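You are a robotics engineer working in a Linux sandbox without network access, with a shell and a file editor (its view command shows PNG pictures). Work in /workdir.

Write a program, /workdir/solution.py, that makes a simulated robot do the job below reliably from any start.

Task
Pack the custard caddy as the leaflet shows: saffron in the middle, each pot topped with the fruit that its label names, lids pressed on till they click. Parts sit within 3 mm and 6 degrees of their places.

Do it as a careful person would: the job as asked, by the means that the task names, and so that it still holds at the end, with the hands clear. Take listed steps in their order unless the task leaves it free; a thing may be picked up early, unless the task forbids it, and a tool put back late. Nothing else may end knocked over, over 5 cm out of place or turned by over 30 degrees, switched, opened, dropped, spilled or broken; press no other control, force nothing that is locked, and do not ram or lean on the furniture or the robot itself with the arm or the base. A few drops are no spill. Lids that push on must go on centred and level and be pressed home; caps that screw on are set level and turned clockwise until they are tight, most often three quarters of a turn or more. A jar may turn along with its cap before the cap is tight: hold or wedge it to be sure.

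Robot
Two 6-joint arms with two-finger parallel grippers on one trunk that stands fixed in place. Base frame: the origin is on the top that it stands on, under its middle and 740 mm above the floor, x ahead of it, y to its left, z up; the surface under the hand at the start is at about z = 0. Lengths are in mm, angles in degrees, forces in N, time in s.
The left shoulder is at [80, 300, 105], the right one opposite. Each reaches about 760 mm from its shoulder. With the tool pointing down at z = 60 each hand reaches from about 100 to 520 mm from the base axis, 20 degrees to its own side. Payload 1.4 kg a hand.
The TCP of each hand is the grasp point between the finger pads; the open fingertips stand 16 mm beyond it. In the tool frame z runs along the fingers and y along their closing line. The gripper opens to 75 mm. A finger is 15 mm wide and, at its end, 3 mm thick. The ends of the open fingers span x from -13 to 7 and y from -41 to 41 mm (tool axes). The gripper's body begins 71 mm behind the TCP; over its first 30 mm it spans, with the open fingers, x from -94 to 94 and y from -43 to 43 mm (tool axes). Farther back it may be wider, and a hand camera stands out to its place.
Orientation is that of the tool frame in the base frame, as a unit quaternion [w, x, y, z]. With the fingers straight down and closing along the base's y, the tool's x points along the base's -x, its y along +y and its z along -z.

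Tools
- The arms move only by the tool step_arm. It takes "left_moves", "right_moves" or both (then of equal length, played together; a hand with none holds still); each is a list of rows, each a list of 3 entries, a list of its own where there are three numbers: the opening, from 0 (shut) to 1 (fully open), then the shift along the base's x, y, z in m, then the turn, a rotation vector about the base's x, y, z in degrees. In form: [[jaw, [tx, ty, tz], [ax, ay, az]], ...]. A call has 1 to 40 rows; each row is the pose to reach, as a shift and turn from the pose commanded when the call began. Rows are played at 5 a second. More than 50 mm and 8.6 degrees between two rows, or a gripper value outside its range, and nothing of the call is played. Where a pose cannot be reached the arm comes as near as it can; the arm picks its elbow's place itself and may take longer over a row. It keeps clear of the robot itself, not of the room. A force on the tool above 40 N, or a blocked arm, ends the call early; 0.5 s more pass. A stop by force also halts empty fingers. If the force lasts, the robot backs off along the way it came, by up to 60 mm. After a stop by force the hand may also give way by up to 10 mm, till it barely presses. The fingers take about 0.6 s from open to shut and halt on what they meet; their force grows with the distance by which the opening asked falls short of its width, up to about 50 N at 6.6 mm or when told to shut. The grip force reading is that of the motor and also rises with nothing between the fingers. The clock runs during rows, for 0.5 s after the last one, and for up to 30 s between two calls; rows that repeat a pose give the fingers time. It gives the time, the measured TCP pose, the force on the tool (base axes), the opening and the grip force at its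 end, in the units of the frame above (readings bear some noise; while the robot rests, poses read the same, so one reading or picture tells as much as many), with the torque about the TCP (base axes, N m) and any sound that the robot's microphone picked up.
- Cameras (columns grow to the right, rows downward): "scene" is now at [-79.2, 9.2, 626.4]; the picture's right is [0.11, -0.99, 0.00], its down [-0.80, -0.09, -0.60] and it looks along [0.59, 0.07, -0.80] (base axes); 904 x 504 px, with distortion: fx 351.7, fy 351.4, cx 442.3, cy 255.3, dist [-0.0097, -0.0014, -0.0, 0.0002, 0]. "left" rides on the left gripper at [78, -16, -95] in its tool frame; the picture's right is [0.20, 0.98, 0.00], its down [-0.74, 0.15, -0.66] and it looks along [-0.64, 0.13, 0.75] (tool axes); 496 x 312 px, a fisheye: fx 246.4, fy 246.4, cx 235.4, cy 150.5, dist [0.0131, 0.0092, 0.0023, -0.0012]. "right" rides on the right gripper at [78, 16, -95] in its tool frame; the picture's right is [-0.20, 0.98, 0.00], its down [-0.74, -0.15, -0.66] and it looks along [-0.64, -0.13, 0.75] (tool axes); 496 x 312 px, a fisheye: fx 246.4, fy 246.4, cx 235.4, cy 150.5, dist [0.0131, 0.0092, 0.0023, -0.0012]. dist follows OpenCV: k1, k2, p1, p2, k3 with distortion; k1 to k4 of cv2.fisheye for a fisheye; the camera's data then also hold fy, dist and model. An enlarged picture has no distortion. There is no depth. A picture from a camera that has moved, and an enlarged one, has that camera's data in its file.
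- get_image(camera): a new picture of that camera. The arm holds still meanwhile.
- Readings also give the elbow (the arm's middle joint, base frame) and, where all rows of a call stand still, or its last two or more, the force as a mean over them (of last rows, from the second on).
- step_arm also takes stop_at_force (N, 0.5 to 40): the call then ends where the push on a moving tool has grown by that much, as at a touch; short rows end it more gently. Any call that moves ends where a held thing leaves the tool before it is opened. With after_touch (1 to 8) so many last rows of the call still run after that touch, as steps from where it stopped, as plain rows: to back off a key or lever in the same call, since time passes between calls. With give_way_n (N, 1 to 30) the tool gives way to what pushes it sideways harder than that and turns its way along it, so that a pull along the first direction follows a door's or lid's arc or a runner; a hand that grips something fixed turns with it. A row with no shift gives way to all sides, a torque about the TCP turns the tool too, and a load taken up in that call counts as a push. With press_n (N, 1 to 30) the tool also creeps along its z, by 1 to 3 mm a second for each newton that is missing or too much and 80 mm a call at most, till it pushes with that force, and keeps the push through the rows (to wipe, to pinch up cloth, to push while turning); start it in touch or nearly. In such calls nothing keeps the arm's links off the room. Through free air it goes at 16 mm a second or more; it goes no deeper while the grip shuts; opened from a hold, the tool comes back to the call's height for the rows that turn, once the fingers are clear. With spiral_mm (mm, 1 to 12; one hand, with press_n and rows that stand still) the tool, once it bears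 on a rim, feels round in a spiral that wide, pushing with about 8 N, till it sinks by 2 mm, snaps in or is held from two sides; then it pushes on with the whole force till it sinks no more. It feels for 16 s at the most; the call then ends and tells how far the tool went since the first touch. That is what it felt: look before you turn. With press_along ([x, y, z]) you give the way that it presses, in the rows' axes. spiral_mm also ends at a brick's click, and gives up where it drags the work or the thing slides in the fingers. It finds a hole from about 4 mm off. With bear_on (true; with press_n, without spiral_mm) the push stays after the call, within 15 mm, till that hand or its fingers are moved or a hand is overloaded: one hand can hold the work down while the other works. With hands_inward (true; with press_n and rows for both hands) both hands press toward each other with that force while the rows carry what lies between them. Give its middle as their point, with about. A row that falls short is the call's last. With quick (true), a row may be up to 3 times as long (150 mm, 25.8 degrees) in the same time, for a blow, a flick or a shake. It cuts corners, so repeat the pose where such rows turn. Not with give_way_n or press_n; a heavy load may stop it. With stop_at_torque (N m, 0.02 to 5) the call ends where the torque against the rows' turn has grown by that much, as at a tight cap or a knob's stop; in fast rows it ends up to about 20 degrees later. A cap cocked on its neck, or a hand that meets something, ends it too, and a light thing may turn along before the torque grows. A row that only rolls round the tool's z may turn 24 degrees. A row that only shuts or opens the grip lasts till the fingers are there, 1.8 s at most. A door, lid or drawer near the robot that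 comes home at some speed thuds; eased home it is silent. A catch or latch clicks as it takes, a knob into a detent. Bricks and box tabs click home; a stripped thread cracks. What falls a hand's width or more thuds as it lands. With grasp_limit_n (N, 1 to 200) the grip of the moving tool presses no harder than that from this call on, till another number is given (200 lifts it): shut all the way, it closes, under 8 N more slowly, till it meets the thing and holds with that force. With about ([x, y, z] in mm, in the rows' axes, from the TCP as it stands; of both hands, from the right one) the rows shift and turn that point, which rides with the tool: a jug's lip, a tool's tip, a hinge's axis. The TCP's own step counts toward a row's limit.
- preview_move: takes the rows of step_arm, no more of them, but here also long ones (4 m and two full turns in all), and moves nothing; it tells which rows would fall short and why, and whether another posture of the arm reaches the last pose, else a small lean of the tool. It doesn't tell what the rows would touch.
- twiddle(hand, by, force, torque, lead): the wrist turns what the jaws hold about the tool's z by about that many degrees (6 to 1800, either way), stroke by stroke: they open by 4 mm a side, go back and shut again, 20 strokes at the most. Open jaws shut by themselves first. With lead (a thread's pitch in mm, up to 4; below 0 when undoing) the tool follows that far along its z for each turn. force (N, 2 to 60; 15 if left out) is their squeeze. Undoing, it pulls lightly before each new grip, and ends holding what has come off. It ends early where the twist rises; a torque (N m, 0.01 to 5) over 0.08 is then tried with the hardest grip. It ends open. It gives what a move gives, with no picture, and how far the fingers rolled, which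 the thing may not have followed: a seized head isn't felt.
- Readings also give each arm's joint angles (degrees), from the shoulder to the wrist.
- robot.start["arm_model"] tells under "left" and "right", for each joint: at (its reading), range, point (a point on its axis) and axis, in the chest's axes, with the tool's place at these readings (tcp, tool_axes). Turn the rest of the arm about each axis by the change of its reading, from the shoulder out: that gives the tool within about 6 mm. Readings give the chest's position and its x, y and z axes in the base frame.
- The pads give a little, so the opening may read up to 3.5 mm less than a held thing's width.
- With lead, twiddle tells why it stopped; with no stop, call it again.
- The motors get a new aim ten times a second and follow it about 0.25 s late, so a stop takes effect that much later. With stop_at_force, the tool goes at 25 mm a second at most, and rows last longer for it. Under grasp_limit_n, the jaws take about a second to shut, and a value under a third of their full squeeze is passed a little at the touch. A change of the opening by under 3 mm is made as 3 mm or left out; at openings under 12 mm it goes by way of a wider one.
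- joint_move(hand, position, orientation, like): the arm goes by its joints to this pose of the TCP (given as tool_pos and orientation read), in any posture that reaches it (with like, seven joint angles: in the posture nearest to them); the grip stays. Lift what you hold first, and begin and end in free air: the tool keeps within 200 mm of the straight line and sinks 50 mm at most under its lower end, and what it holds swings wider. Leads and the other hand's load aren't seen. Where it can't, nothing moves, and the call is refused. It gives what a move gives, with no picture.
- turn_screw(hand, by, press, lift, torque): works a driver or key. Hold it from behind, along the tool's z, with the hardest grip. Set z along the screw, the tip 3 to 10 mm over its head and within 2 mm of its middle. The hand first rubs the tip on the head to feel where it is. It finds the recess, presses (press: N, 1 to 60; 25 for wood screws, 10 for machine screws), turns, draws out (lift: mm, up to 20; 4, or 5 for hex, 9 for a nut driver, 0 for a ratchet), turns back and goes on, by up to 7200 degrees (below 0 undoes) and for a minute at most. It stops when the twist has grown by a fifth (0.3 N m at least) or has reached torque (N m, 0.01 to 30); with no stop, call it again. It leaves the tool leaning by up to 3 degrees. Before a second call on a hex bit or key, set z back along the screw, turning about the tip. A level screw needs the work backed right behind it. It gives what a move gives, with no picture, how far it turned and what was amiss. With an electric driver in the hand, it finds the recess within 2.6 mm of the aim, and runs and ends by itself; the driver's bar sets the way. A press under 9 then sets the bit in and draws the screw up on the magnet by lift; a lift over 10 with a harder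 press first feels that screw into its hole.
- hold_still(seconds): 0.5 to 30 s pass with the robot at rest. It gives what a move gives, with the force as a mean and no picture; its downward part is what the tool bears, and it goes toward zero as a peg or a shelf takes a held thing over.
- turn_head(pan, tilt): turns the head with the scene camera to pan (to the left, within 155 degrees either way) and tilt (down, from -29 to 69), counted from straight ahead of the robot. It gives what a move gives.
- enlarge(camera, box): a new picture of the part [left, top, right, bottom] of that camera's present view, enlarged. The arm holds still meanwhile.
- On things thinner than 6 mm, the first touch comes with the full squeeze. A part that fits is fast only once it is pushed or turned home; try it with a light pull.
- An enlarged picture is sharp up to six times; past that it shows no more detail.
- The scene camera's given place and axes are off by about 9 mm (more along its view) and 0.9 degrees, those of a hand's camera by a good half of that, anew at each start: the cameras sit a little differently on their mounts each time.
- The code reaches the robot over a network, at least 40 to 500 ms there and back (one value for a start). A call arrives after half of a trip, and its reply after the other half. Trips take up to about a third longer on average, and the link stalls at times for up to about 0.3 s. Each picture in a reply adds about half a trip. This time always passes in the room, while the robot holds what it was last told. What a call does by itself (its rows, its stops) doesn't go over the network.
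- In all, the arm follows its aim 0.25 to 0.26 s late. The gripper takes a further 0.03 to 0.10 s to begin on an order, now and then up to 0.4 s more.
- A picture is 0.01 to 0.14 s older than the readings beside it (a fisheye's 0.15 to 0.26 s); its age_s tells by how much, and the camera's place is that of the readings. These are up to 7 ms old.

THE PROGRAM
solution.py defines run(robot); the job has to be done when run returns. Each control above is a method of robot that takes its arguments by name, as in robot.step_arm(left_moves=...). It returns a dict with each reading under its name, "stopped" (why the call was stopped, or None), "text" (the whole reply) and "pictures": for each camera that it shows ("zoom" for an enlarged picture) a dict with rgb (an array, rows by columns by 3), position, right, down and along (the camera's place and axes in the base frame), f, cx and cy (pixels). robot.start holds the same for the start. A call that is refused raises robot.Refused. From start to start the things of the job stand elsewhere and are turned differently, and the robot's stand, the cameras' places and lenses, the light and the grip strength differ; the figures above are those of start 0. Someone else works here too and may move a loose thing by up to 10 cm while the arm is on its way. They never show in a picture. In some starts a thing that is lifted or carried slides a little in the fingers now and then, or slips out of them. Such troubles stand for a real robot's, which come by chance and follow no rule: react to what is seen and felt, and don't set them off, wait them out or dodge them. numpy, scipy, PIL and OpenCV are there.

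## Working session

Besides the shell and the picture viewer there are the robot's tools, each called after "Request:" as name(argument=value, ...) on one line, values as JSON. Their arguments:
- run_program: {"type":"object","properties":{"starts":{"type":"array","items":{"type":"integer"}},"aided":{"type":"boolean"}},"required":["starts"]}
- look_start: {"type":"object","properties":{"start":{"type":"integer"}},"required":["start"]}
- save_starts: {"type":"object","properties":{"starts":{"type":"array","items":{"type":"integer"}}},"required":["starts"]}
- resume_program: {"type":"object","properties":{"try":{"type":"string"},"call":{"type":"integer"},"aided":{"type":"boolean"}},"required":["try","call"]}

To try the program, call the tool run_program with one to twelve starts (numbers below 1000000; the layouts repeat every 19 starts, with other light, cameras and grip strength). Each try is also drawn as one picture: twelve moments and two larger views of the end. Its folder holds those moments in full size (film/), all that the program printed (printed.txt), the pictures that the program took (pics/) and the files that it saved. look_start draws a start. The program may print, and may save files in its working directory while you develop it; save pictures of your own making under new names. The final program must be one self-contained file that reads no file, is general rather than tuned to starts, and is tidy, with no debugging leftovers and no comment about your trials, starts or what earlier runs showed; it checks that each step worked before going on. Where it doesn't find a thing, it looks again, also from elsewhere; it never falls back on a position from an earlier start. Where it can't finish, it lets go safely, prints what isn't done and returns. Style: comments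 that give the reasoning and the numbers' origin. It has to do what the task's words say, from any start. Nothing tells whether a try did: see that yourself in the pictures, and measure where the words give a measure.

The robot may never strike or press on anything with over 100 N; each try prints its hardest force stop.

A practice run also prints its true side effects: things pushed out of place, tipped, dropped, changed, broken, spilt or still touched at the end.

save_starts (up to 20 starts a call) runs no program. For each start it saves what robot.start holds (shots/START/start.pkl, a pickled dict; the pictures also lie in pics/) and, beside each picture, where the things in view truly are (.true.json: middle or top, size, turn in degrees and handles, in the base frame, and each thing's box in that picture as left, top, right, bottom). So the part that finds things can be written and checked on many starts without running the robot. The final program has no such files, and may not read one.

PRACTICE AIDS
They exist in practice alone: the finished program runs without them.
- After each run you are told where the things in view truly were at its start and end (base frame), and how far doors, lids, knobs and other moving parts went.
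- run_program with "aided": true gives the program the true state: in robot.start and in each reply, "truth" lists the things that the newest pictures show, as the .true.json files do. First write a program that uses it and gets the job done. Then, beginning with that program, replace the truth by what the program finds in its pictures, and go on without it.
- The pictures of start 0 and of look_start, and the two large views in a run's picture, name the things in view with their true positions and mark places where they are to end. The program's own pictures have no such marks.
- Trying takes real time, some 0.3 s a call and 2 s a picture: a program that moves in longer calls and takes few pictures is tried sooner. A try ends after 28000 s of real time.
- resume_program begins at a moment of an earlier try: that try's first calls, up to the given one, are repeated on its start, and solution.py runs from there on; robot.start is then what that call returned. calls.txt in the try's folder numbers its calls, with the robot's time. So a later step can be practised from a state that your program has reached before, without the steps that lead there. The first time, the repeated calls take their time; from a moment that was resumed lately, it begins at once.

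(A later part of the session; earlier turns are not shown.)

```bash
cd /workdir && cat src/40_shapes.py src/50_robot.py
```

```text
# ---------------------------------------------------------------------------
# The shapes. Sizes and colour changes were measured in enlarged pictures from
# several sides. `detail` (mm) is the step at which a shape's edges are sampled.
# ---------------------------------------------------------------------------

CADDY_TOP, WELL_FLOOR = 28.7, 11.2
WELL_DEPTH = CADDY_TOP - WELL_FLOOR
# Heights in a pot: the custard, the shoulder on which the lid comes to sit, and the rim.
CUSTARD_TOP, SHOULDER, RIM = 43.8, 45.3, 53.0
# Each label's well (mm from the middle well) and its ink's colour against the wood.
WELLS = {"apple": (-50, 50), "banana": (50, 50), "strawberry": (-50, -50), "grape": (50, -50)}
INKS = {"apple": (-0.38, -0.35, 0.25), "banana": (0.09, 0.0, 0.55),
        "strawberry": (-0.59, 0.5, -0.1), "grape": (-0.65, 0.2, -0.4)}


class Caddy:
    """Origin: on the table under the middle well; the labels read along x."""

    name, detail, doubt = "caddy", 0.5, 0.0
    solid = Prism((-100, -105, 0), (100, 100, CADDY_TOP),
                  hollows=[bore(18.55, WELL_FLOOR)] + [bore(28.55, WELL_FLOOR, *xy) for xy in WELLS.values()])

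    def __init__(self, filled=()):
        rows = [rectangle(-100, 100, -105, 100, CADDY_TOP, 12, any_change(0.2))]
        if "tin" not in filled:
            rows.append(arc(18.55, 26.8, brighter(0.25), count=20))
        for name, (x, y) in WELLS.items():
            ink, middle = np.array(INKS[name]), 61 * np.sign(x)
            rows.append(rectangle(middle - 30.85, middle + 30.85, y - 50.85, y - 34.15, 29.2, 6, -ink))
            # The yellow ring differs from the wood in hue alone, which the cameras smear.
            if name != "banana":
                rows.append(arc(33.4, 29, brighter(-0.7 * ink[0]), count=28, centre=(x, y)))
                rows.append(arc(31.2, 29, brighter(0.7 * ink[0]), count=28, centre=(x, y)))
            if name not in filled:
                rows.append(arc(28.55, 26.8, brighter(0.25), count=28, centre=(x, y)))
        self.rows = np.vstack(rows)

    def edges(self, eye):
        return self.rows


class Fingers:
    """The dark outline of the fingers as their own camera sees it; origin: the TCP."""

    detail, doubt = 0.2, 0.0
    # x, y beyond half the opening, z
    INNER = np.array([[-45.3, 1.8, -30], [-6.7, -0.1, 14.6], [5, 0.3, 16.4]])
    OUTER = np.array([[6.2, 2.9, 14], [6.15, 4.9, 3], [6.35, 7.5, -12], [7.1, 16.6, -35]])
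    CORNERS = np.array([[-7, 0, 16], [6, 0, 16.5], [6, 3, 16], [-7, 3, 15], [6.4, 7.5, -12],
                        [8, 0, -12], [-30, 0, -12], [-30, 7.5, -12], [-70, 2, -60], [11, 2, -60],
                        [11, 30, -60], [-70, 30, -60]])

    def __init__(self, opening):
        rows, self.solids = [], []
        for side in (-1, 1):
            def placed(points):
                return (points + Y * opening / 2) * [1, side, 1]
            for nodes, counts, across in ((self.INNER, (16, 10), -side), (self.OUTER, (8, 6, 8), side)):
                nodes = placed(nodes)
                rows += [line(a, b, across * Y, n, brighter(0.5))
                         for a, b, n in zip(nodes, nodes[1:], counts)]
            self.solids += [placed(self.CORNERS[:8]), placed(self.CORNERS[4:])]
        self.rows = np.vstack(rows)

    def edges(self, eye):
        return self.rows


class Board:
    name, solid = "board", Prism((-130, -120, 0), (130, 120, 10))


class Leaflet:
    """Origin: the middle of its foot, z running up the card, which leans back."""

    name, lean, solid = "leaflet", 17 * DEG, Prism((0, -215, 0), (12, 215, 300))


class Post:
    """The robot's own middle column, which carries the head."""

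    name, solid = "post", Prism((-120, -50, 0), (40, 50, 700))


class Plate:
    """What an arm is bolted on, with the margin that the robot itself keeps from it."""

    name, solid = "plate", Prism((-70, -125, 0), (75, 125, 56))


class Bump:
    """Whatever a fingertip has run into. Origin: that tip, z along the finger."""

    name, solid = "bump", Prism((-4, -2, -2), (4, 2, 4))


class Part:
    """A loose thing. Origin: the middle of its underside when it sits as in the caddy.

    `rests` are the attitudes in which it can lie on a flat top. A part that `spins` looks the
    same at any turn about its z. One that `rolls` is too round to show a tilt; it is taken as it lies.
    """

    def __init__(self, name, hull, rests, spins=False, rolls=False, detail=0.25, doubt=0.008, hollows=()):
        self.name, self.hull, self.spins, self.rolls = name, hull, spins, rolls
        self.detail, self.doubt = detail, doubt
        self.rests = np.concatenate([np.reshape(R, (-1, 3, 3)) for R in rests])
        self.solid = Prism(hull.cloud.min(0), hull.cloud.max(0), spins or rolls, hollows)

    def edges(self, eye):
        return self.hull.edges(eye)

    def leeway(self, T, shift, turn, axes=np.eye(3)):
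        """The freedom for fitting it near this pose, less the turns that don't show.

        A round part's heading shows only faintly, so it is never known as well as another's.
        """
        own = np.diag([0, 0, 2] if self.rolls else [1, 1, not self.spins])
        turns = T[:3, :3] @ own @ T[:3, :3].T @ (axes * turn) * DEG
        directions, sizes, _ = np.linalg.svd(turns)
        return np.hstack([freedom(shift, 0, axes),
                          freedom(0, np.round(sizes / DEG, 3), directions, T[:3, :3] @ self.solid.middle)])

    def lying_leeway(self, T, shift, turn, height=2.0):
        """The same for a part at rest, which is level unless it is taken to lean on something."""
        slant = np.arccos(np.clip(self.rests[:, 2] @ T[2, :3], -1, 1)).min()
        tilt = turn if slant > 5 * DEG else 1.0
        return self.leeway(T, (shift, shift, height), (tilt, tilt, turn))


class Tin(Part):
    """A gold ring shines on the near side of its cap."""

    def edges(self, eye):
        return np.vstack([self.hull.edges(eye)]
                         + [arc(radius, 38.6, any_change(0.3), eye, (0, 85), 36) for radius in (16.3, 17.2)])


class Pot(Part):
    """From afar the clear wall hardly shows beside the custard; from near its foot and sides do, too."""

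    CUSTARD = Convex(turned((26.6, 4), (26.6, 42.5)), lambda c, n: (-0.1, 0.1, 0.55), 48)

    def edges(self, eye):
        if norm(eye) > 450:
            return np.vstack([self.CUSTARD.edges(eye), arc(26.7, 42.4, brighter(-0.12), eye, (0, 70), 40),
                              arc(24.6, 52.9, brighter(-0.15), eye, (0, 75), 40),
                              arc(25.4, 52.9, any_change(0.25), eye, (95, 180), 40),
                              arc(28.1, SHOULDER, any_change(0.2), eye, (0, 80), 30)])
        faint = any_change(0.15)
        sides = rot_about(UP, np.array([-1, 1]) * np.arccos(28.1 / max(norm(eye[:2]), 28.2))) @ unit(eye * [1, 1, 0])
        return np.vstack([self.CUSTARD.edges(eye), arc(28, 1, faint, eye, (0, 70), 40),
                          arc(26.7, 42.3, faint, eye, (0, 70), 30), arc(28.1, SHOULDER, faint, eye, (0, 100), 30),
                          arc(23.7, RIM, faint, eye, (0, 70), 30), arc(25.3, RIM, faint, eye, (80, 180), 40)]
                         + [line(28.1 * side, 28.1 * side + SHOULDER * UP, side, 7, faint) for side in sides])


class Lid(Part):
    """A clear dome on a frosted skirt.

    From afar the skirt's top shows as a bright ring. From near all its edges show, but the
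    hand's shadow may darken any of its faces.
    """

    def edges(self, eye):
        if norm(eye) > 450:
            skirt = [arc(26.6, 8.1, brighter(0.25), count=56), arc(29.55, 8.1, brighter(-0.17), count=40)]
        else:
            faint = any_change(0.15)
            skirt = [arc(26.6, 8.1, faint), arc(29.55, 8.1, faint),
                     arc(26.6, 0, faint, eye, (115, 180)), arc(29.55, 0, any_change(0.25), eye, (0, 70))]
        return np.vstack([self.hull.edges(eye), *skirt])


class Squeezed:
    """A soft part as it looks when pressed to a share of its width along an axis of its own."""

    def __init__(self, part, axis, share):
        self.part, self.detail, self.doubt = part, part.detail, 0.02
        self.strain = np.eye(3) + (share - 1) * np.outer(axis, axis)

    def edges(self, eye):
        middle = self.part.solid.middle
        rows = self.part.edges(middle + np.linalg.solve(self.strain, eye - middle))
        return edge_rows(middle + (rows[:, POINT] - middle) @ self.strain, rows[:, ALONG] @ self.strain,
                         rows[:, ACROSS], rows[:, CHANGE])


class Sunk:
    """A part that stands in a well, which hides its lower edges."""

    def __init__(self, part):
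        self.part, self.detail, self.doubt = part, part.detail, part.doubt

    def edges(self, eye):
        rows = self.part.edges(eye)
        return rows[rows[:, 2] > WELL_DEPTH]


def yaws(count, R=np.eye(3), span=360):
    return rot_about(UP, np.arange(count) * span * DEG / count) @ R


def wedge(radius, angle, half_length, long_radius, skin, flesh):
    """A piece of an ellipsoid with cut ends. It lies on a cut face, its skin toward +y."""
    x, swing = grid(np.linspace(-half_length, half_length, 13), np.linspace(0, angle, 9))
    r = radius * np.sqrt(1 - (x / long_radius) ** 2)
    cloud = np.vstack([np.stack([x, r * np.cos(swing), r * np.sin(swing)], 1), [-half_length * X, half_length * X]])
    cuts = np.array([X, -X, -UP, [0, -np.sin(angle), np.cos(angle)]])
    return Convex(cloud - Y * radius / 2,
                  lambda c, n: np.where((n @ cuts.T).max(1, keepdims=True) > 0.999, flesh, skin), 80)


def berry():
    """The strawberry's radius is a cubic in the direction. Its tip points along +y, away from the green leaves."""
    x, y, z = BALL.T
    radius = (15.29 + 0.93 * x - 1.32 * y + 0.2 * z + 0.73 * x * y - x * z - 0.32 * y * z - 2.11 * x * y * z
              + x * x * (0.2 - 0.57 * x - 0.43 * y + 0.59 * z) + y * y * (-0.19 - 3.9 * x + 2.38 * y + 2.89 * z))
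    cloud = np.maximum(BALL * radius[:, None] + (0.05, -0.4, 14), (-99, -99, 0))
    return Convex(cloud, lambda c, n: (-1.3, 0.95, 0.0), 70)


def leafiness(view, T):
    """A third of how much greener than chance the picture is where the strawberry's leaves would show.

    Its outline is a rounded triangle; only the leaves tell which corner is the tip.
    """
    def colours(points):
        pixels = view.project(place_of(T, points))
        return cv2.remap(view.colours(2), pixels[None].astype(np.float32), None, cv2.INTER_LINEAR)[0]
    leaves = np.vstack([ring(2, 0, 6), ring(4.5, 0, 12)]) @ ON_SIDE.T + (2.7, -14.5, 15.5)
    light, red, _ = (colours(leaves) - np.median(colours(9 * BALL + 14 * UP), 0)).T
    facing = -unit(place_of(inv(T), view.eye))[1]
    return (np.mean((red < -0.5) & (light < 0.6)) - 0.3) * np.clip(facing + 0.25, 0, 0.3)


BALL = turned(*[(np.sin(a), np.cos(a)) for a in np.linspace(0.01, np.pi - 0.01, 15)], count=28)
UPRIGHT, ON_SIDE, UPSIDE_DOWN = rot_about(X, np.array([0, 90, 180]) * DEG)
POT = Pot("pot", Convex(turned((28.1, 0), (28.1, SHOULDER), (25.4, RIM)), lambda c, n: (-0.1, 0.16, 0.7), 40),
          [UPRIGHT, yaws(12, ON_SIDE), UPSIDE_DOWN], spins=True, hollows=[bore(23.6, CUSTARD_TOP)])
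LID = Lid("lid", Convex(turned((29.55, 0), (29.44, 25), (26.8, 33), (23.5, 39), (20.6, 42.1)),
                        lambda c, n: any_change(-0.2), 40), [UPRIGHT, yaws(12, ON_SIDE), UPSIDE_DOWN], spins=True)
TIN = Tin("tin", Convex(turned((17.4, 0), (18.05, 29.6), (18.03, 38.4)), lambda c, n: np.where(
    c[:, 2:] > 29.6, (-1.0, 0.9, 0.14), (-0.45, 0.3, 1.1)), 90),
    [UPRIGHT, yaws(12, ON_SIDE), UPSIDE_DOWN], spins=True)
BANANA = Part("banana", Convex(turned((13.05, 0), (14.55, 1.9), (14.55, 14.4), (13.05, 16.3)), lambda c, n: np.where(
    abs(n[:, 2:]) > 0.99, (0.15, 0.06, 0.32), (-0.1, 0.09, 0.42)), 70),
    [UPRIGHT, yaws(6, ON_SIDE, 180)], spins=True)
GRAPE = Part("grape", Convex(BALL * (12.1, 11, 11.1) + 10.9 * UP, lambda c, n: (-1.1, 0.5, -0.12), 50),
             [yaws(4, span=180)], rolls=True, doubt=0.012)
STRAWBERRY = Part("strawberry", berry(), [yaws(18)], rolls=True, detail=0.4, doubt=0.015)
APPLE = Part("apple", wedge(24.2, 64 * DEG, 18, 25.15, (-0.7, 0.7, 0.36), (-0.1, 0.06, 0.3)), [yaws(12)])
LEMON = Part("lemon", wedge(24, 58 * DEG, 25, 31, (-0.3, 0.1, 1.2), (-0.35, 0.0, 0.5)), [yaws(12)])


# ---------------------------------------------------------------------------
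# The robot's controls, in terms of true poses.
# ---------------------------------------------------------------------------

FULL_OPENING = 75.0
# Row lengths, a row lasting 0.2 s: well under the limits of 50 mm and 8.6 degrees.
FREE_PACE, CARRY_PACE, SLOW_PACE = (36.0, 7 * DEG), (20.0, 4 * DEG), (7.0, 2 * DEG)
# How far each joint trails its command when crept to and fro, less a fifth against overshoot.
FRICTION = np.array([0.12, 0.4, 0.4, 0.28, 0.2, 0.12]) * DEG
# How stiffly the motors hold their joints (N m a radian), from the give under a known push.
STIFFNESS = np.array([80, 80, 80, 15, 15, 15])
# Lids click at about this force (N).
CLICK_FORCE = 21
# Joint angles that draw an arm up and out of the scene camera's view of the table.
REST = {"left": np.array([20, -25, -10, 80, 0, 0]) * DEG,
        "right": np.array([-20, -25, -10, 80, 0, 0]) * DEG}


def camera_pose(picture):
    axes = np.stack([picture["right"], picture["down"], picture["along"]], 1)
    return pose(Rotation.from_matrix(axes).as_matrix(), picture["position"])


def tool_reading(reply, side):
    w, x, y, z = reply[side + "_orientation"]
    return pose(Rotation.from_quat([x, y, z, w]).as_matrix(), reply[side + "_tool_pos"])


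class Lens:
    """Takes enlarged pictures of given points with one of the cameras."""

    def __init__(self, robot, name):
        given = robot.start["pictures"][name]
        self.robot, self.name, self.fisheye = robot, name, given.get("model") == "fisheye"
        self.f, self.centre = given["f"], np.array([given["cx"], given["cy"]])
        self.size = np.array(np.shape(given["rgb"])[1::-1])

    def pixels(self, camera, points):
        """Where points lie in the plain picture; its slight distortion doesn't matter here."""
        local = place_of(inv(camera), points)
        if self.fisheye:
            angle = np.arctan2(norm(local[..., :2]), local[..., 2])
            return self.centre + self.f * angle[..., None] * unit(local[..., :2])
        return self.centre + self.f * local[..., :2] / np.maximum(local[..., 2:], 1.0)

    def sees(self, camera, points):
        pixels = self.pixels(camera, points)
        return np.all((pixels > 0) & (pixels < self.size), -1)

    def enlarge(self, low, high):
        low = np.clip(low, 0, self.size - 40)
        box = [float(v) for v in (*low, *np.clip(high, low + 40, self.size))]
        return self.robot.enlarge(camera=self.name, box=box)["pictures"]["zoom"]

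    def picture(self, camera, points):
        pixels = self.pixels(camera, points)
        return self.enlarge(pixels.min(0), pixels.max(0))


def straight(A, B):
    """Poses from A to B, close enough together to stand for the line."""
    step = step_between(A, B)
    count = 2 + int(max(norm(step[:3]) / 8, norm(step[3:]) / (2 * DEG)))
    return moved(A, np.linspace(0, 1, count)[:, None] * step)


class Arm:
    """One arm, its gripper and its camera.

    Every move is given as a change from the last reading. The command's lead over the reading
    is thereby carried along, and nothing has to be known about it after a stop.
    """

    def __init__(self, robot, side):
        self.robot, self.side, self.lens = robot, side, Lens(robot, side)
        mount = inv(tool_reading(robot.start, side)) @ camera_pose(robot.start["pictures"][side])
        self.model = ArmModel(side, mount)
        self.jaw, self.lead = FULL_OPENING, 0 * FRICTION
        self.calibrated, self.load, self.clicked = False, None, False
        self.note(robot.start)

    def note(self, reply):
        self.reply = reply
        self.q = self.read = self.model.joints_read(tool_reading(reply, self.side))
        self.opening = reply[self.side + "_gripper_width"]
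        self.clicked |= any(word in str(reply.get("heard")) for word in ("snap", "click"))

    @property
    def tool(self):
        return self.model.tool_at(self.q)

    @property
    def camera(self):
        return self.tool @ self.model.mount

    @property
    def strained(self):
        """In free air the force reads under 6 N, which is the joints' friction."""
        return norm(self.reply[self.side + "_force"]) > 7.5

    def send(self, steps, jaws=None, **options):
        """Plays rows; true if they ran to their end."""
        rows = [[float(jaw / FULL_OPENING), (s[:3] / 1000).tolist(), (s[3:] / DEG).tolist()]
                for jaw, s in zip(jaws or [self.jaw] * len(steps), steps)]
        self.note(self.robot.step_arm(**{self.side + "_moves": rows}, **options))
        return not self.reply["stopped"] and "out of reach" not in self.reply["text"]

    def play(self, rows, **options):
        """Goes through rows of joint readings, each joint led by its friction's width."""
        leads = [self.lead]
        for change in np.diff(np.vstack([self.q, rows]), axis=0):
            leads.append(np.clip(leads[-1] + 3 * change, -FRICTION, FRICTION))
        aims = self.model.reading_at(np.vstack([self.q, rows]) + leads)
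        # Twenty rows turn the tool by less than half a turn, which a rotation vector can hold.
        # The last one is repeated, so that the arm is at rest for readings and pictures.
        for k in range(0, len(rows), 20):
            part = aims[k + 1:k + 21]
            if not self.send(step_between(aims[k], np.concatenate([part, part[-1:]])), **options):
                self.lead = 0 * FRICTION
                return False
        self.lead = np.clip(leads[-1] + rows[-1] - self.q, -FRICTION, FRICTION)
        return True

    def follow(self, joints, pace, **options):
        """Goes along a path of joint readings, starting and ending softly."""
        joints = np.vstack([self.q, joints])
        poses = self.model.reading_at(joints)
        steps = step_between(poses[:-1], poses[1:])
        length = np.cumsum(np.maximum(norm(steps[:, :3]) / pace[0], norm(steps[:, 3:]) / pace[1]))
        count = int(np.ceil(length[-1])) + 1
        speeds = np.r_[0.5, np.ones(max(count - 2, 0)), 0.5]
        at = np.cumsum(speeds) / speeds.sum() * length[-1]
        return self.play(np.stack([np.interp(at, np.r_[0, length], q) for q in joints.T], 1), **options)

    def glide(self, tool, pace=SLOW_PACE, **options):
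        """Moves the tool along a straight line."""
        return self.follow(self.model.joints_for(straight(self.tool, tool)[1:]), pace, **options)

    def miss(self, tool):
        """How far the tool is from a pose; height counts by half, a degree as a millimetre."""
        step = step_between(self.tool, tool)
        return max(norm(step[:3] * (1, 1, 0.5)), norm(step[3:]) / DEG)

    def settle(self, tool, within):
        """Corrects until the reading agrees, each move erring anew by about 1 mm; false if blocked.

        Corrections that take no effect add up. Friction swallows some of them; when a force
        builds up as well, something is in the way, and they are taken back.
        """
        swallowed = np.zeros(6)
        for _ in range(9):
            if self.miss(tool) < within:
                break
            if not self.glide(tool):
                return False
            swallowed += step_between(self.tool, tool)
            if norm(swallowed[:3]) > (6 if self.strained else 20):
                self.send(-swallowed * [[0.5], [1], [1]])
                return False
        return True

    def press(self, forces):
        """Bears straight down with each force in turn, until a click has been heard.

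        The wrist is softer than the shoulder, so a command straight into the work would push
        askew. Instead each joint is led by just the angle that its share of the load takes up.
        """
        start, force = self.q, 0.0
        give = -step_between(forward(start), forward(start + 1e-4 * np.eye(6)))[:, 2] / 1e-4 / 1000 / STIFFNESS

        def ramp(first, last, rows):
            aims = self.model.reading_at(start + np.r_[np.linspace(first, last, rows), last, last][:, None] * give)
            return self.send(step_between(aims[0], aims[1:]))

        for more in forces:
            # After a stop the robot has let up by itself.
            if not ramp(force, more, 2 + int(more - force) // 3):
                return
            force = more
            if self.clicked and force >= CLICK_FORCE:
                break
        ramp(force, 0, 8)

    def rise(self, height):
        """Goes straight up, or as nearly so as the joints allow."""
        joints = self.model.joints_for(straight(self.tool, shifted(self.tool, height * UP))[1:])
        low, high = np.minimum(JOINT_LOW - 2 * DEG, self.q), np.maximum(JOINT_HIGH + 2 * DEG, self.q)
        return self.follow(np.clip(joints, low, high), SLOW_PACE)

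    def set_jaw(self, opening, **options):
        """The command first gives up its lead, or the arm would creep after it by a millimetre or three."""
        back = step_between(*self.model.reading_at(np.array([self.q + self.lead, self.q])))
        before, self.jaw, self.lead = self.jaw, float(np.clip(opening, 0, FULL_OPENING)), 0 * FRICTION
        self.send([back] * 4, [before] + [self.jaw] * 3, **options)

    def look(self, points):
        """A View of these points with the fingers marked as hidden."""
        picture = self.lens.picture(self.camera, points)
        # The camera's place is a second reading of the arm, about as noisy as the first.
        self.q = (self.read + self.model.joints_read(camera_pose(picture) @ inv(self.model.given_mount))) / 2
        view = View(picture, self.camera)
        for solid in Fingers(self.opening).solids:
            view.hide(place_of(self.tool, solid), 1.0)
        return view
```

```bash
cd /workdir && cat src/60_room.py src/70_survey.py
```

```text
# ---------------------------------------------------------------------------
# What is known to stand on the table, and ways through it.
# ---------------------------------------------------------------------------

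TRAVEL_MARGIN = 16.0


class Thing:
    def __init__(self, shape, T):
        self.shape, self.pose = shape, T

    @property
    def middle(self):
        return place_of(self.pose, self.shape.solid.middle)

    @property
    def cloud(self):
        return place_of(self.pose, self.shape.solid.cloud)


ROBOT_PARTS = [Thing(Post, pose())] + [Thing(Plate, pose(p=foot)) for foot in FOOT.values()]


def clearance(tools, points, things):
    """For each tool pose, the least distance of its points from the table and the things."""
    world = place_of(tools, points)
    least = world[..., 2].min(-1)
    for thing in things:
        # Only points within 40 mm of a thing's bounds are worth measuring; more is ample anyway.
        cloud = thing.cloud
        near = np.all((world > cloud.min(0) - 40) & (world < cloud.max(0) + 40), -1)
        distance = np.full(near.shape, 40.0)
        distance[near] = thing.shape.solid.distance(place_of(inv(thing.pose), world[near]))
        least = np.minimum(least, distance.min(-1))
    return least


def own_room(model, tools, points):
    """How far the hand's points stay from its upper arm, whose axis the robot keeps 50 mm from."""
    link = model.foot @ link_poses(model.joints_for(tools))[1]
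    local = place_of(inv(link) @ tools, points) - JOINT_AT[1]
    local[..., 2] -= np.clip(local[..., 2], 0, UPPER_ARM)
    return norm(local).min(-1) - 50


def way_between(model, start, goal, points, things):
    """The lowest path of joint readings that keeps a margin, and the margin that it keeps."""
    def margin_of(tools):
        return min(clearance(tools, points, things).min(), own_room(model, tools, points).min() + 12)

    ends = model.tool_at(np.array([start, goal]))
    wanted = min(TRAVEL_MARGIN, margin_of(ends) - 1)
    outward = unit((ends[:, :3, 3] - model.foot[:3, 3]) * [1, 1, 0])
    best = None
    # Near its own shoulder the hand may have to swing outward, too, before it can turn.
    for out, rise in [(None, None), *zip(*grid([0, 40, 80], [0, 15, 30, 50, 75, 110, 150]))]:
        stations = [start, goal]
        if rise is not None:
            heights = ends[:, 2, 3]
            raised = shifted(ends, UP * (heights.max() + rise - heights)[:, None])
            stations[1:1] = [raised[0], *shifted(raised, out * outward), raised[1]] if out else raised
            stations[1:-1] = np.clip(model.joints_for(np.array(stations[1:-1])), JOINT_LOW, JOINT_HIGH)
        path = np.vstack([np.linspace(a, b, 2 + int(abs(b - a).max() / (2 * DEG)))[1:]
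                          for a, b in zip(stations, stations[1:])])
        margin = margin_of(model.tool_at(path))
        if best is None or margin > best[1] + 0.5:
            best = path, margin
        if margin >= wanted:
            break
    return best


def outlooks(model, point, distances, things, room, upward=0.0):
    """Tool poses with `room` around the hand, from which its camera sees a point.

    The point lies straight ahead, or `upward` by that angle in the picture, away from the fingers.
    """
    azimuth = np.arctan2(*(point - model.foot[:3, 3])[1::-1])
    heading, lean, roll, distance = grid(np.arange(-90, 91, 22.5) * DEG + azimuth, np.arange(-30, 41, 14) * DEG,
                                         np.array([-24, 0, 24]) * DEG, distances)
    tools = pose(tool_axes(heading, lean) @ rot_about(X, roll))
    sights = tools @ model.mount @ pose(rot_about(X, upward))
    tools[:, :3, 3] = point - distance[:, None] * sights[:, :3, 2] - sights[:, :3, 3]
    tools, points = tools[model.slack(tools) > 2 * DEG], hand_points(FULL_OPENING, model.mount)
    return tools[(own_room(model, tools, points) > 10) & (clearance(tools, points, things) > room)]


# ---------------------------------------------------------------------------
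# Finding everything with the scene camera. Its enlarged pictures are redrawn as
# one view straight down from the same eye, in which the table has one scale.
# ---------------------------------------------------------------------------

# The stretch of table that the arms can reach, and a little more (far left and near right).
TABLE = np.array([[640.0, 700, 0], [90, -700, 0]])
MAP_SCALE = 1.5
LOOKING_DOWN = np.stack([-Y, -X, -UP], 1)


def top_view(pictures, camera):
    eye = camera[:3, 3]
    cx, cy = MAP_SCALE * (TABLE[0] - eye)[1::-1]
    size = tuple(int(v) for v in MAP_SCALE * (TABLE[0] - TABLE[1])[1::-1])
    top = np.array([[MAP_SCALE * eye[2], 0, cx], [0, MAP_SCALE * eye[2], cy], [0, 0, 1]])
    rgb = np.zeros((size[1], size[0], 3), np.uint8)
    for p in pictures:
        lens = np.array([[p["f"], 0, p["cx"]], [0, p["f"], p["cy"]], [0, 0, 1]])
        cv2.warpPerspective(np.asarray(p["rgb"]), top @ LOOKING_DOWN.T @ camera[:3, :3] @ np.linalg.inv(lens),
                            size, rgb, borderMode=cv2.BORDER_TRANSPARENT)
    view = View({"rgb": rgb, "f": top[0, 0], "cx": cx, "cy": cy}, pose(LOOKING_DOWN, eye))
    view.hidden[rgb.max(2) == 0] = 1
    return view


def against_table(view):
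    """Each pixel's colour, counted against the white of the table."""
    colours = view.colours(1.5)
    return colours - np.median(colours[::5, ::5][view.hidden[::5, ::5] == 0], 0)


def disc(radius):
    return cv2.getStructuringElement(cv2.MORPH_ELLIPSE, (2 * int(radius) + 1,) * 2)


def coloured(view):
    """Deep shadows can be as yellow as 0.2; the apple's flesh in full light has only 0.17."""
    light, red, yellow = cv2.split(against_table(view))
    mask = (red > 0.17) | (yellow > np.clip(0.15 - 0.25 * light, 0.11, 0.25))
    return (mask & (view.hidden == 0)).astype(np.uint8)


def custard_map(view):
    light, red, yellow = cv2.split(against_table(view))
    return 0.6 * ((yellow > 0.35) & (red < 0.5)).astype(np.float32)


def lid_map(view):
    """The lids are bluer than what lies around them, by about 0.1."""
    blue = -against_table(view)[..., 1:].sum(2)
    around = np.clip(128 + 400 * blue, 0, 255).astype(np.uint8)
    around[cv2.dilate(coloured(view) | view.hidden, disc(4)) > 0] = 128
    return np.clip((blue - (cv2.medianBlur(around, 181) - np.float32(128)) / 400) / 0.06, -0.3, 1)


def caddy_guesses(view, gaps):
    """The four ways in which the caddy could fill the largest patch of colour with its gaps closed."""
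    mask = cv2.medianBlur(cv2.morphologyEx(coloured(view), cv2.MORPH_CLOSE, disc(gaps * MAP_SCALE / 2)), 41)
    depth = cv2.distanceTransform(np.pad(mask, 1), cv2.DIST_L2, 5)[1:-1, 1:-1]
    # The patch's core is free of the smaller things that touch it in the picture.
    count, labels = cv2.connectedComponents((depth >= 0.55 * depth.max()).astype(np.uint8))
    pixels = np.argwhere(labels == labels.flat[np.argmax(depth)])[:, ::-1]
    centre, _, angle = cv2.minAreaRect(view.point_at_height(pixels, 0.7 * CADDY_TOP)[:, :2].astype(np.float32))
    return standing(*centre, 0, (angle + np.arange(4) * 90) * DEG)


def straight_edges(view, z, yaw_range):
    """For each yaw: a frame, and maps of the edges along its y and along its x at height z.

    A map's cell [i, j] lies at (2 i, 2 j) mm in the frame.
    """
    grey = view.colours(1.5)[..., 0].copy()
    plain = 1 - cv2.dilate(coloured(view) | view.hidden, disc(5)).astype(np.float32)
    cells = np.stack(np.meshgrid(np.arange(0.0, 700, 2), np.arange(0.0, 1400, 2), 0.0, indexing="ij"), -1)[:, :, 0]
    for yaw in yaw_range:
        frame = standing(*TABLE.mean(0)[:2], z, yaw) @ pose(p=(-350, -700, 0))
        at = view.project(place_of(frame, cells)).astype(np.float32)
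        level = cv2.remap(grey, at, None, cv2.INTER_LINEAR, borderMode=cv2.BORDER_REPLICATE)
        free = cv2.remap(plain, at, None, cv2.INTER_LINEAR)
        # Sharp lines count, soft shadows and grain don't: bends of the brightness, averaged along them.
        yield frame, *(free * np.tanh(abs(cv2.blur(cv2.Sobel(level, -1, *order, ksize=1), run)) / 0.04)
                       for order, run in (((0, 2), (7, 1)), ((2, 0), (1, 7))))


def find_leaflet(view, caddy):
    """The card's foot is the longest straight line behind the caddy."""
    best = (0.0, None)
    for frame, lines, _ in straight_edges(view, 0, np.arange(-14, 14.1, 0.7) * DEG):
        lines = cv2.blur(lines, (int(Leaflet.solid.half[1]), 1), borderType=cv2.BORDER_CONSTANT)
        lines[:int(place_of(inv(frame), caddy[:3, 3])[0] + 110) // 2] = 0
        i, j = np.unravel_index(np.argmax(lines), lines.shape)
        if lines[i, j] > best[0]:
            best = lines[i, j], frame @ pose(rot_about(Y, Leaflet.lean), (2 * i, 2 * j, 0))
    return [Thing(Leaflet, best[1])] if best[0] > 0.4 else []


def find_boards(view):
    """The boards are as white as the table; their four sides are sought together."""
    long, short = (int(h) for h in Board.solid.half[:2])
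    found = []
    for frame, along_y, along_x in straight_edges(view, 7, np.arange(-16, 16.1, 1) * DEG):
        along_y, along_x = cv2.dilate(along_y, np.ones((3, 1))), cv2.dilate(along_x, np.ones((1, 3)))
        along_y, along_x = cv2.blur(along_y, (long, 1)), cv2.blur(along_x, (1, short))
        total = sum(np.roll(along_y, k * short // 2, 0) + np.roll(along_x, k * long // 2, 1) for k in (-1, 1)) / 4
        for _ in range(2):
            i, j = np.unravel_index(np.argmax(total), total.shape)
            found.append((total[i, j], frame @ standing(2 * i, 2 * j, -7, 90 * DEG)))
            total[:, max(j - long, 0):j + long] = 0
    boards = []
    for score, T in sorted(found, key=lambda f: -f[0]):
        if score > 0.3 and len(boards) < 2 and all(norm(b.middle - T[:3, 3]) > 240 for b in boards):
            boards.append(Thing(Board, T))
    return boards


def lift_needed(part, T, supports):
    """How far a part must rise to lie on the table and the given boxes, not in or over them."""
    points = place_of(T, part.hull.cloud)
    floor = np.zeros(len(points))
    for thing in supports:
        solid = thing.shape.solid
        over = np.all(abs(place_of(inv(thing.pose), points) - solid.middle)[:, :2] < solid.half[:2] - 2, 1)
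        floor[over] = np.maximum(floor[over], 2 * solid.half[2])
    return (floor - points[:, 2]).max()


def laid_down(part, T, eye, supports):
    """The pose slid along the line of sight until the part rests on something."""
    sight = eye - place_of(T, part.solid.middle)
    for _ in range(3):
        T = shifted(T, sight / sight[2] * lift_needed(part, T, supports))
    return T


def resting_guesses(part, view, point, supports, rests):
    """Poses that put a part on the line of sight to a point; at a board's edge it may lean."""
    middle, leans = view.point_at_height(view.project(point), part.solid.middle[2] + 5), [np.eye(3)]
    for thing in [] if part.rolls else supports:
        local = place_of(inv(thing.pose), middle) - thing.shape.solid.middle
        beyond = abs(local[:2]) - thing.shape.solid.half[:2]
        # The edge bears the part somewhere between its middle and its rim.
        slant = np.arcsin(min(2 * thing.shape.solid.half[2] / (1.6 * part.solid.half[0]), 0.6))
        for k in np.flatnonzero((beyond > -12) & (beyond.max() < 2 * part.solid.half[0])):
            leans.append(rot(slant * np.sign(local[k]) * np.cross(UP, thing.pose[:3, k])))
    return np.array([laid_down(part, pose(lean @ R, middle - lean @ R @ part.solid.middle), view.eye, supports)
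                     for lean in leans for R in rests])


def overlap(view, part, T, patch):
    """Intersection over union of a part's silhouette and a patch (a convex polygon of pixels)."""
    outline = cv2.convexHull(view.project(place_of(T, part.hull.cloud)).astype(np.float32))
    common = cv2.intersectConvexConvex(outline, patch)[0]
    return common / (cv2.contourArea(outline) + cv2.contourArea(patch) - common)


def likeness(view, tint, part, T):
    """How well the hues of the faces that show agree with the picture, from 0 to 1."""
    hull = part.hull
    sight = unit(place_of(inv(T), view.eye) - hull.centres)
    weights = hull.areas * np.maximum(np.sum(sight * hull.planes[:, :3], 1), 0)
    pixels = view.project(place_of(T, 0.85 * hull.centres + 0.15 * part.solid.middle))
    weights = weights * view.shows(pixels)
    seen = cv2.remap(tint, pixels[None].astype(np.float32), None, cv2.INTER_LINEAR)[0]
    wanted = hull.colours[:, 1:]
    misfit = norm(seen - wanted) / (0.06 + 0.3 * norm(wanted))
    return weights @ np.exp(-0.5 * misfit ** 2) / (weights.sum() + 1e-9)


def find_large(part, count, view, evidence, supports):
    """Pots or lids: fitted at the peaks of a map, each hiding what it explains from the next.

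    They are sought upright first, and only if some are missing in any attitude.
    """
    found, small = [], dict(dsize=None, fx=1 / 3, fy=1 / 3, interpolation=cv2.INTER_AREA)
    for rests, spots in ((part.rests[:1], 6), (part.rests[1:], 2)):
        left = evidence.copy()
        for _ in range(count + 6):
            smooth = cv2.GaussianBlur(cv2.resize(left * (view.hidden == 0), **small), (0, 0), 5 * MAP_SCALE)
            if len(found) == count or smooth.max() < 0.4:
                break
            peak = 3 * np.array(np.unravel_index(np.argmax(smooth), smooth.shape)[::-1]) + 1
            cv2.circle(left, peak.tolist(), int(18 * MAP_SCALE), 0, -1)
            guesses = resting_guesses(part, view, view.point_at_height(peak, 0), supports, rests)
            best = fit(part, shifted(guesses[:, None], ring(7, 0, spots)), view,
                       lambda T: part.lying_leeway(T, 5, 7))
            if best.score > 0.47 and best.shown > 0.5:
                found.append(Thing(part, laid_down(part, best.pose, view.eye, supports)))
                view.hide(place_of(found[-1].pose, part.hull.cloud), 1.5)
    return found


def find_small(parts, view, supports):
    """Each patch of colour is tried as each part; the best matches are handed out first."""
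    tint = against_table(view)[..., 1:].copy()
    mask = cv2.morphologyEx(coloured(view), cv2.MORPH_OPEN, disc(4 * MAP_SCALE))
    patches = [cv2.convexHull(c).astype(np.float32)
               for c in cv2.findContours(mask, cv2.RETR_EXTERNAL, cv2.CHAIN_APPROX_SIMPLE)[0]]
    matches = []
    for k, patch in enumerate(patches):
        moments = cv2.moments(patch)
        point = view.point_at_height(np.array([moments["m10"], moments["m01"]]) / moments["m00"], 0)
        for part in parts:
            def worth(T):
                return overlap(view, part, T, patch) * likeness(view, tint, part, T)
            guesses = sorted(resting_guesses(part, view, point, supports, part.rests), key=worth)[-5:]
            if worth(guesses[-1]) > 0.1:
                fits = [fit(part, T, view, part.lying_leeway(T, 3, 10)) for T in guesses]
                matches += [(f.score * worth(f.pose), k, part, f.pose) for f in fits]
    found, used = [], set()
    for value, k, part, T in sorted(matches, key=lambda m: -m[0]):
        if value > 0.1 and not {k, part} & used:
            used |= {k, part}
            found.append(Thing(part, laid_down(part, T, view.eye, supports)))
    return found


class Head:
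    """The scene camera. The head is turned once and stays so, and so its calibration holds.

    The caddy stands flat on the table and shows its pose to a fraction of a millimetre. The
    frame used from then on is the one in which it first stood where this camera saw it.
    """

    def __init__(self, robot):
        robot.turn_head(pan=0, tilt=56)
        self.lens = Lens(robot, "scene")
        self.camera = camera_pose(robot.get_image(camera="scene")["pictures"]["scene"])
        self.calibrated = False

    def tiles(self):
        """Eight enlargements that cover the table at about 2 pixels a millimetre."""
        pixels = self.lens.pixels(self.camera, block(TABLE[1] + 60 * Y, TABLE[0] - 60 * Y + 40 * UP, 2000))
        low, high = np.maximum(pixels.min(0), 0), np.minimum(pixels.max(0), self.lens.size)
        step = (high - low) / (4, 2)
        return [self.lens.enlarge(low + step * k - 2, low + step * k + step + 2)
                for k in np.stack(grid(range(4), range(2)), 1)]

    def find_caddy(self, tiles, shape, earlier):
        """It is sought where it last stood, then by its colour, then so across the grey of lids."""
        view = top_view(tiles, self.camera)
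        for guesses in earlier + [caddy_guesses(view, gaps) for gaps in (0, 60)]:
            found = fit(shape, guesses, view, freedom((6, 6, 4), (0.5, 0.5, 3)), tries=2)
            if found.score > 0.4:
                break
        else:
            raise Trouble("the caddy isn't in view")
        close = View(self.lens.picture(self.camera, place_of(found.pose, 1.1 * shape.solid.cloud)), self.camera)
        seen = fit(shape, found.pose, close, freedom(3, 0.7)).pose
        x, y, _ = close.point_at_height(close.project(seen[:3, 3]), 0)
        T = standing(x, y, 0, yaw_of(seen))
        if not self.calibrated:
            self.camera, self.calibrated = T @ inv(seen) @ self.camera, True
        return T
```

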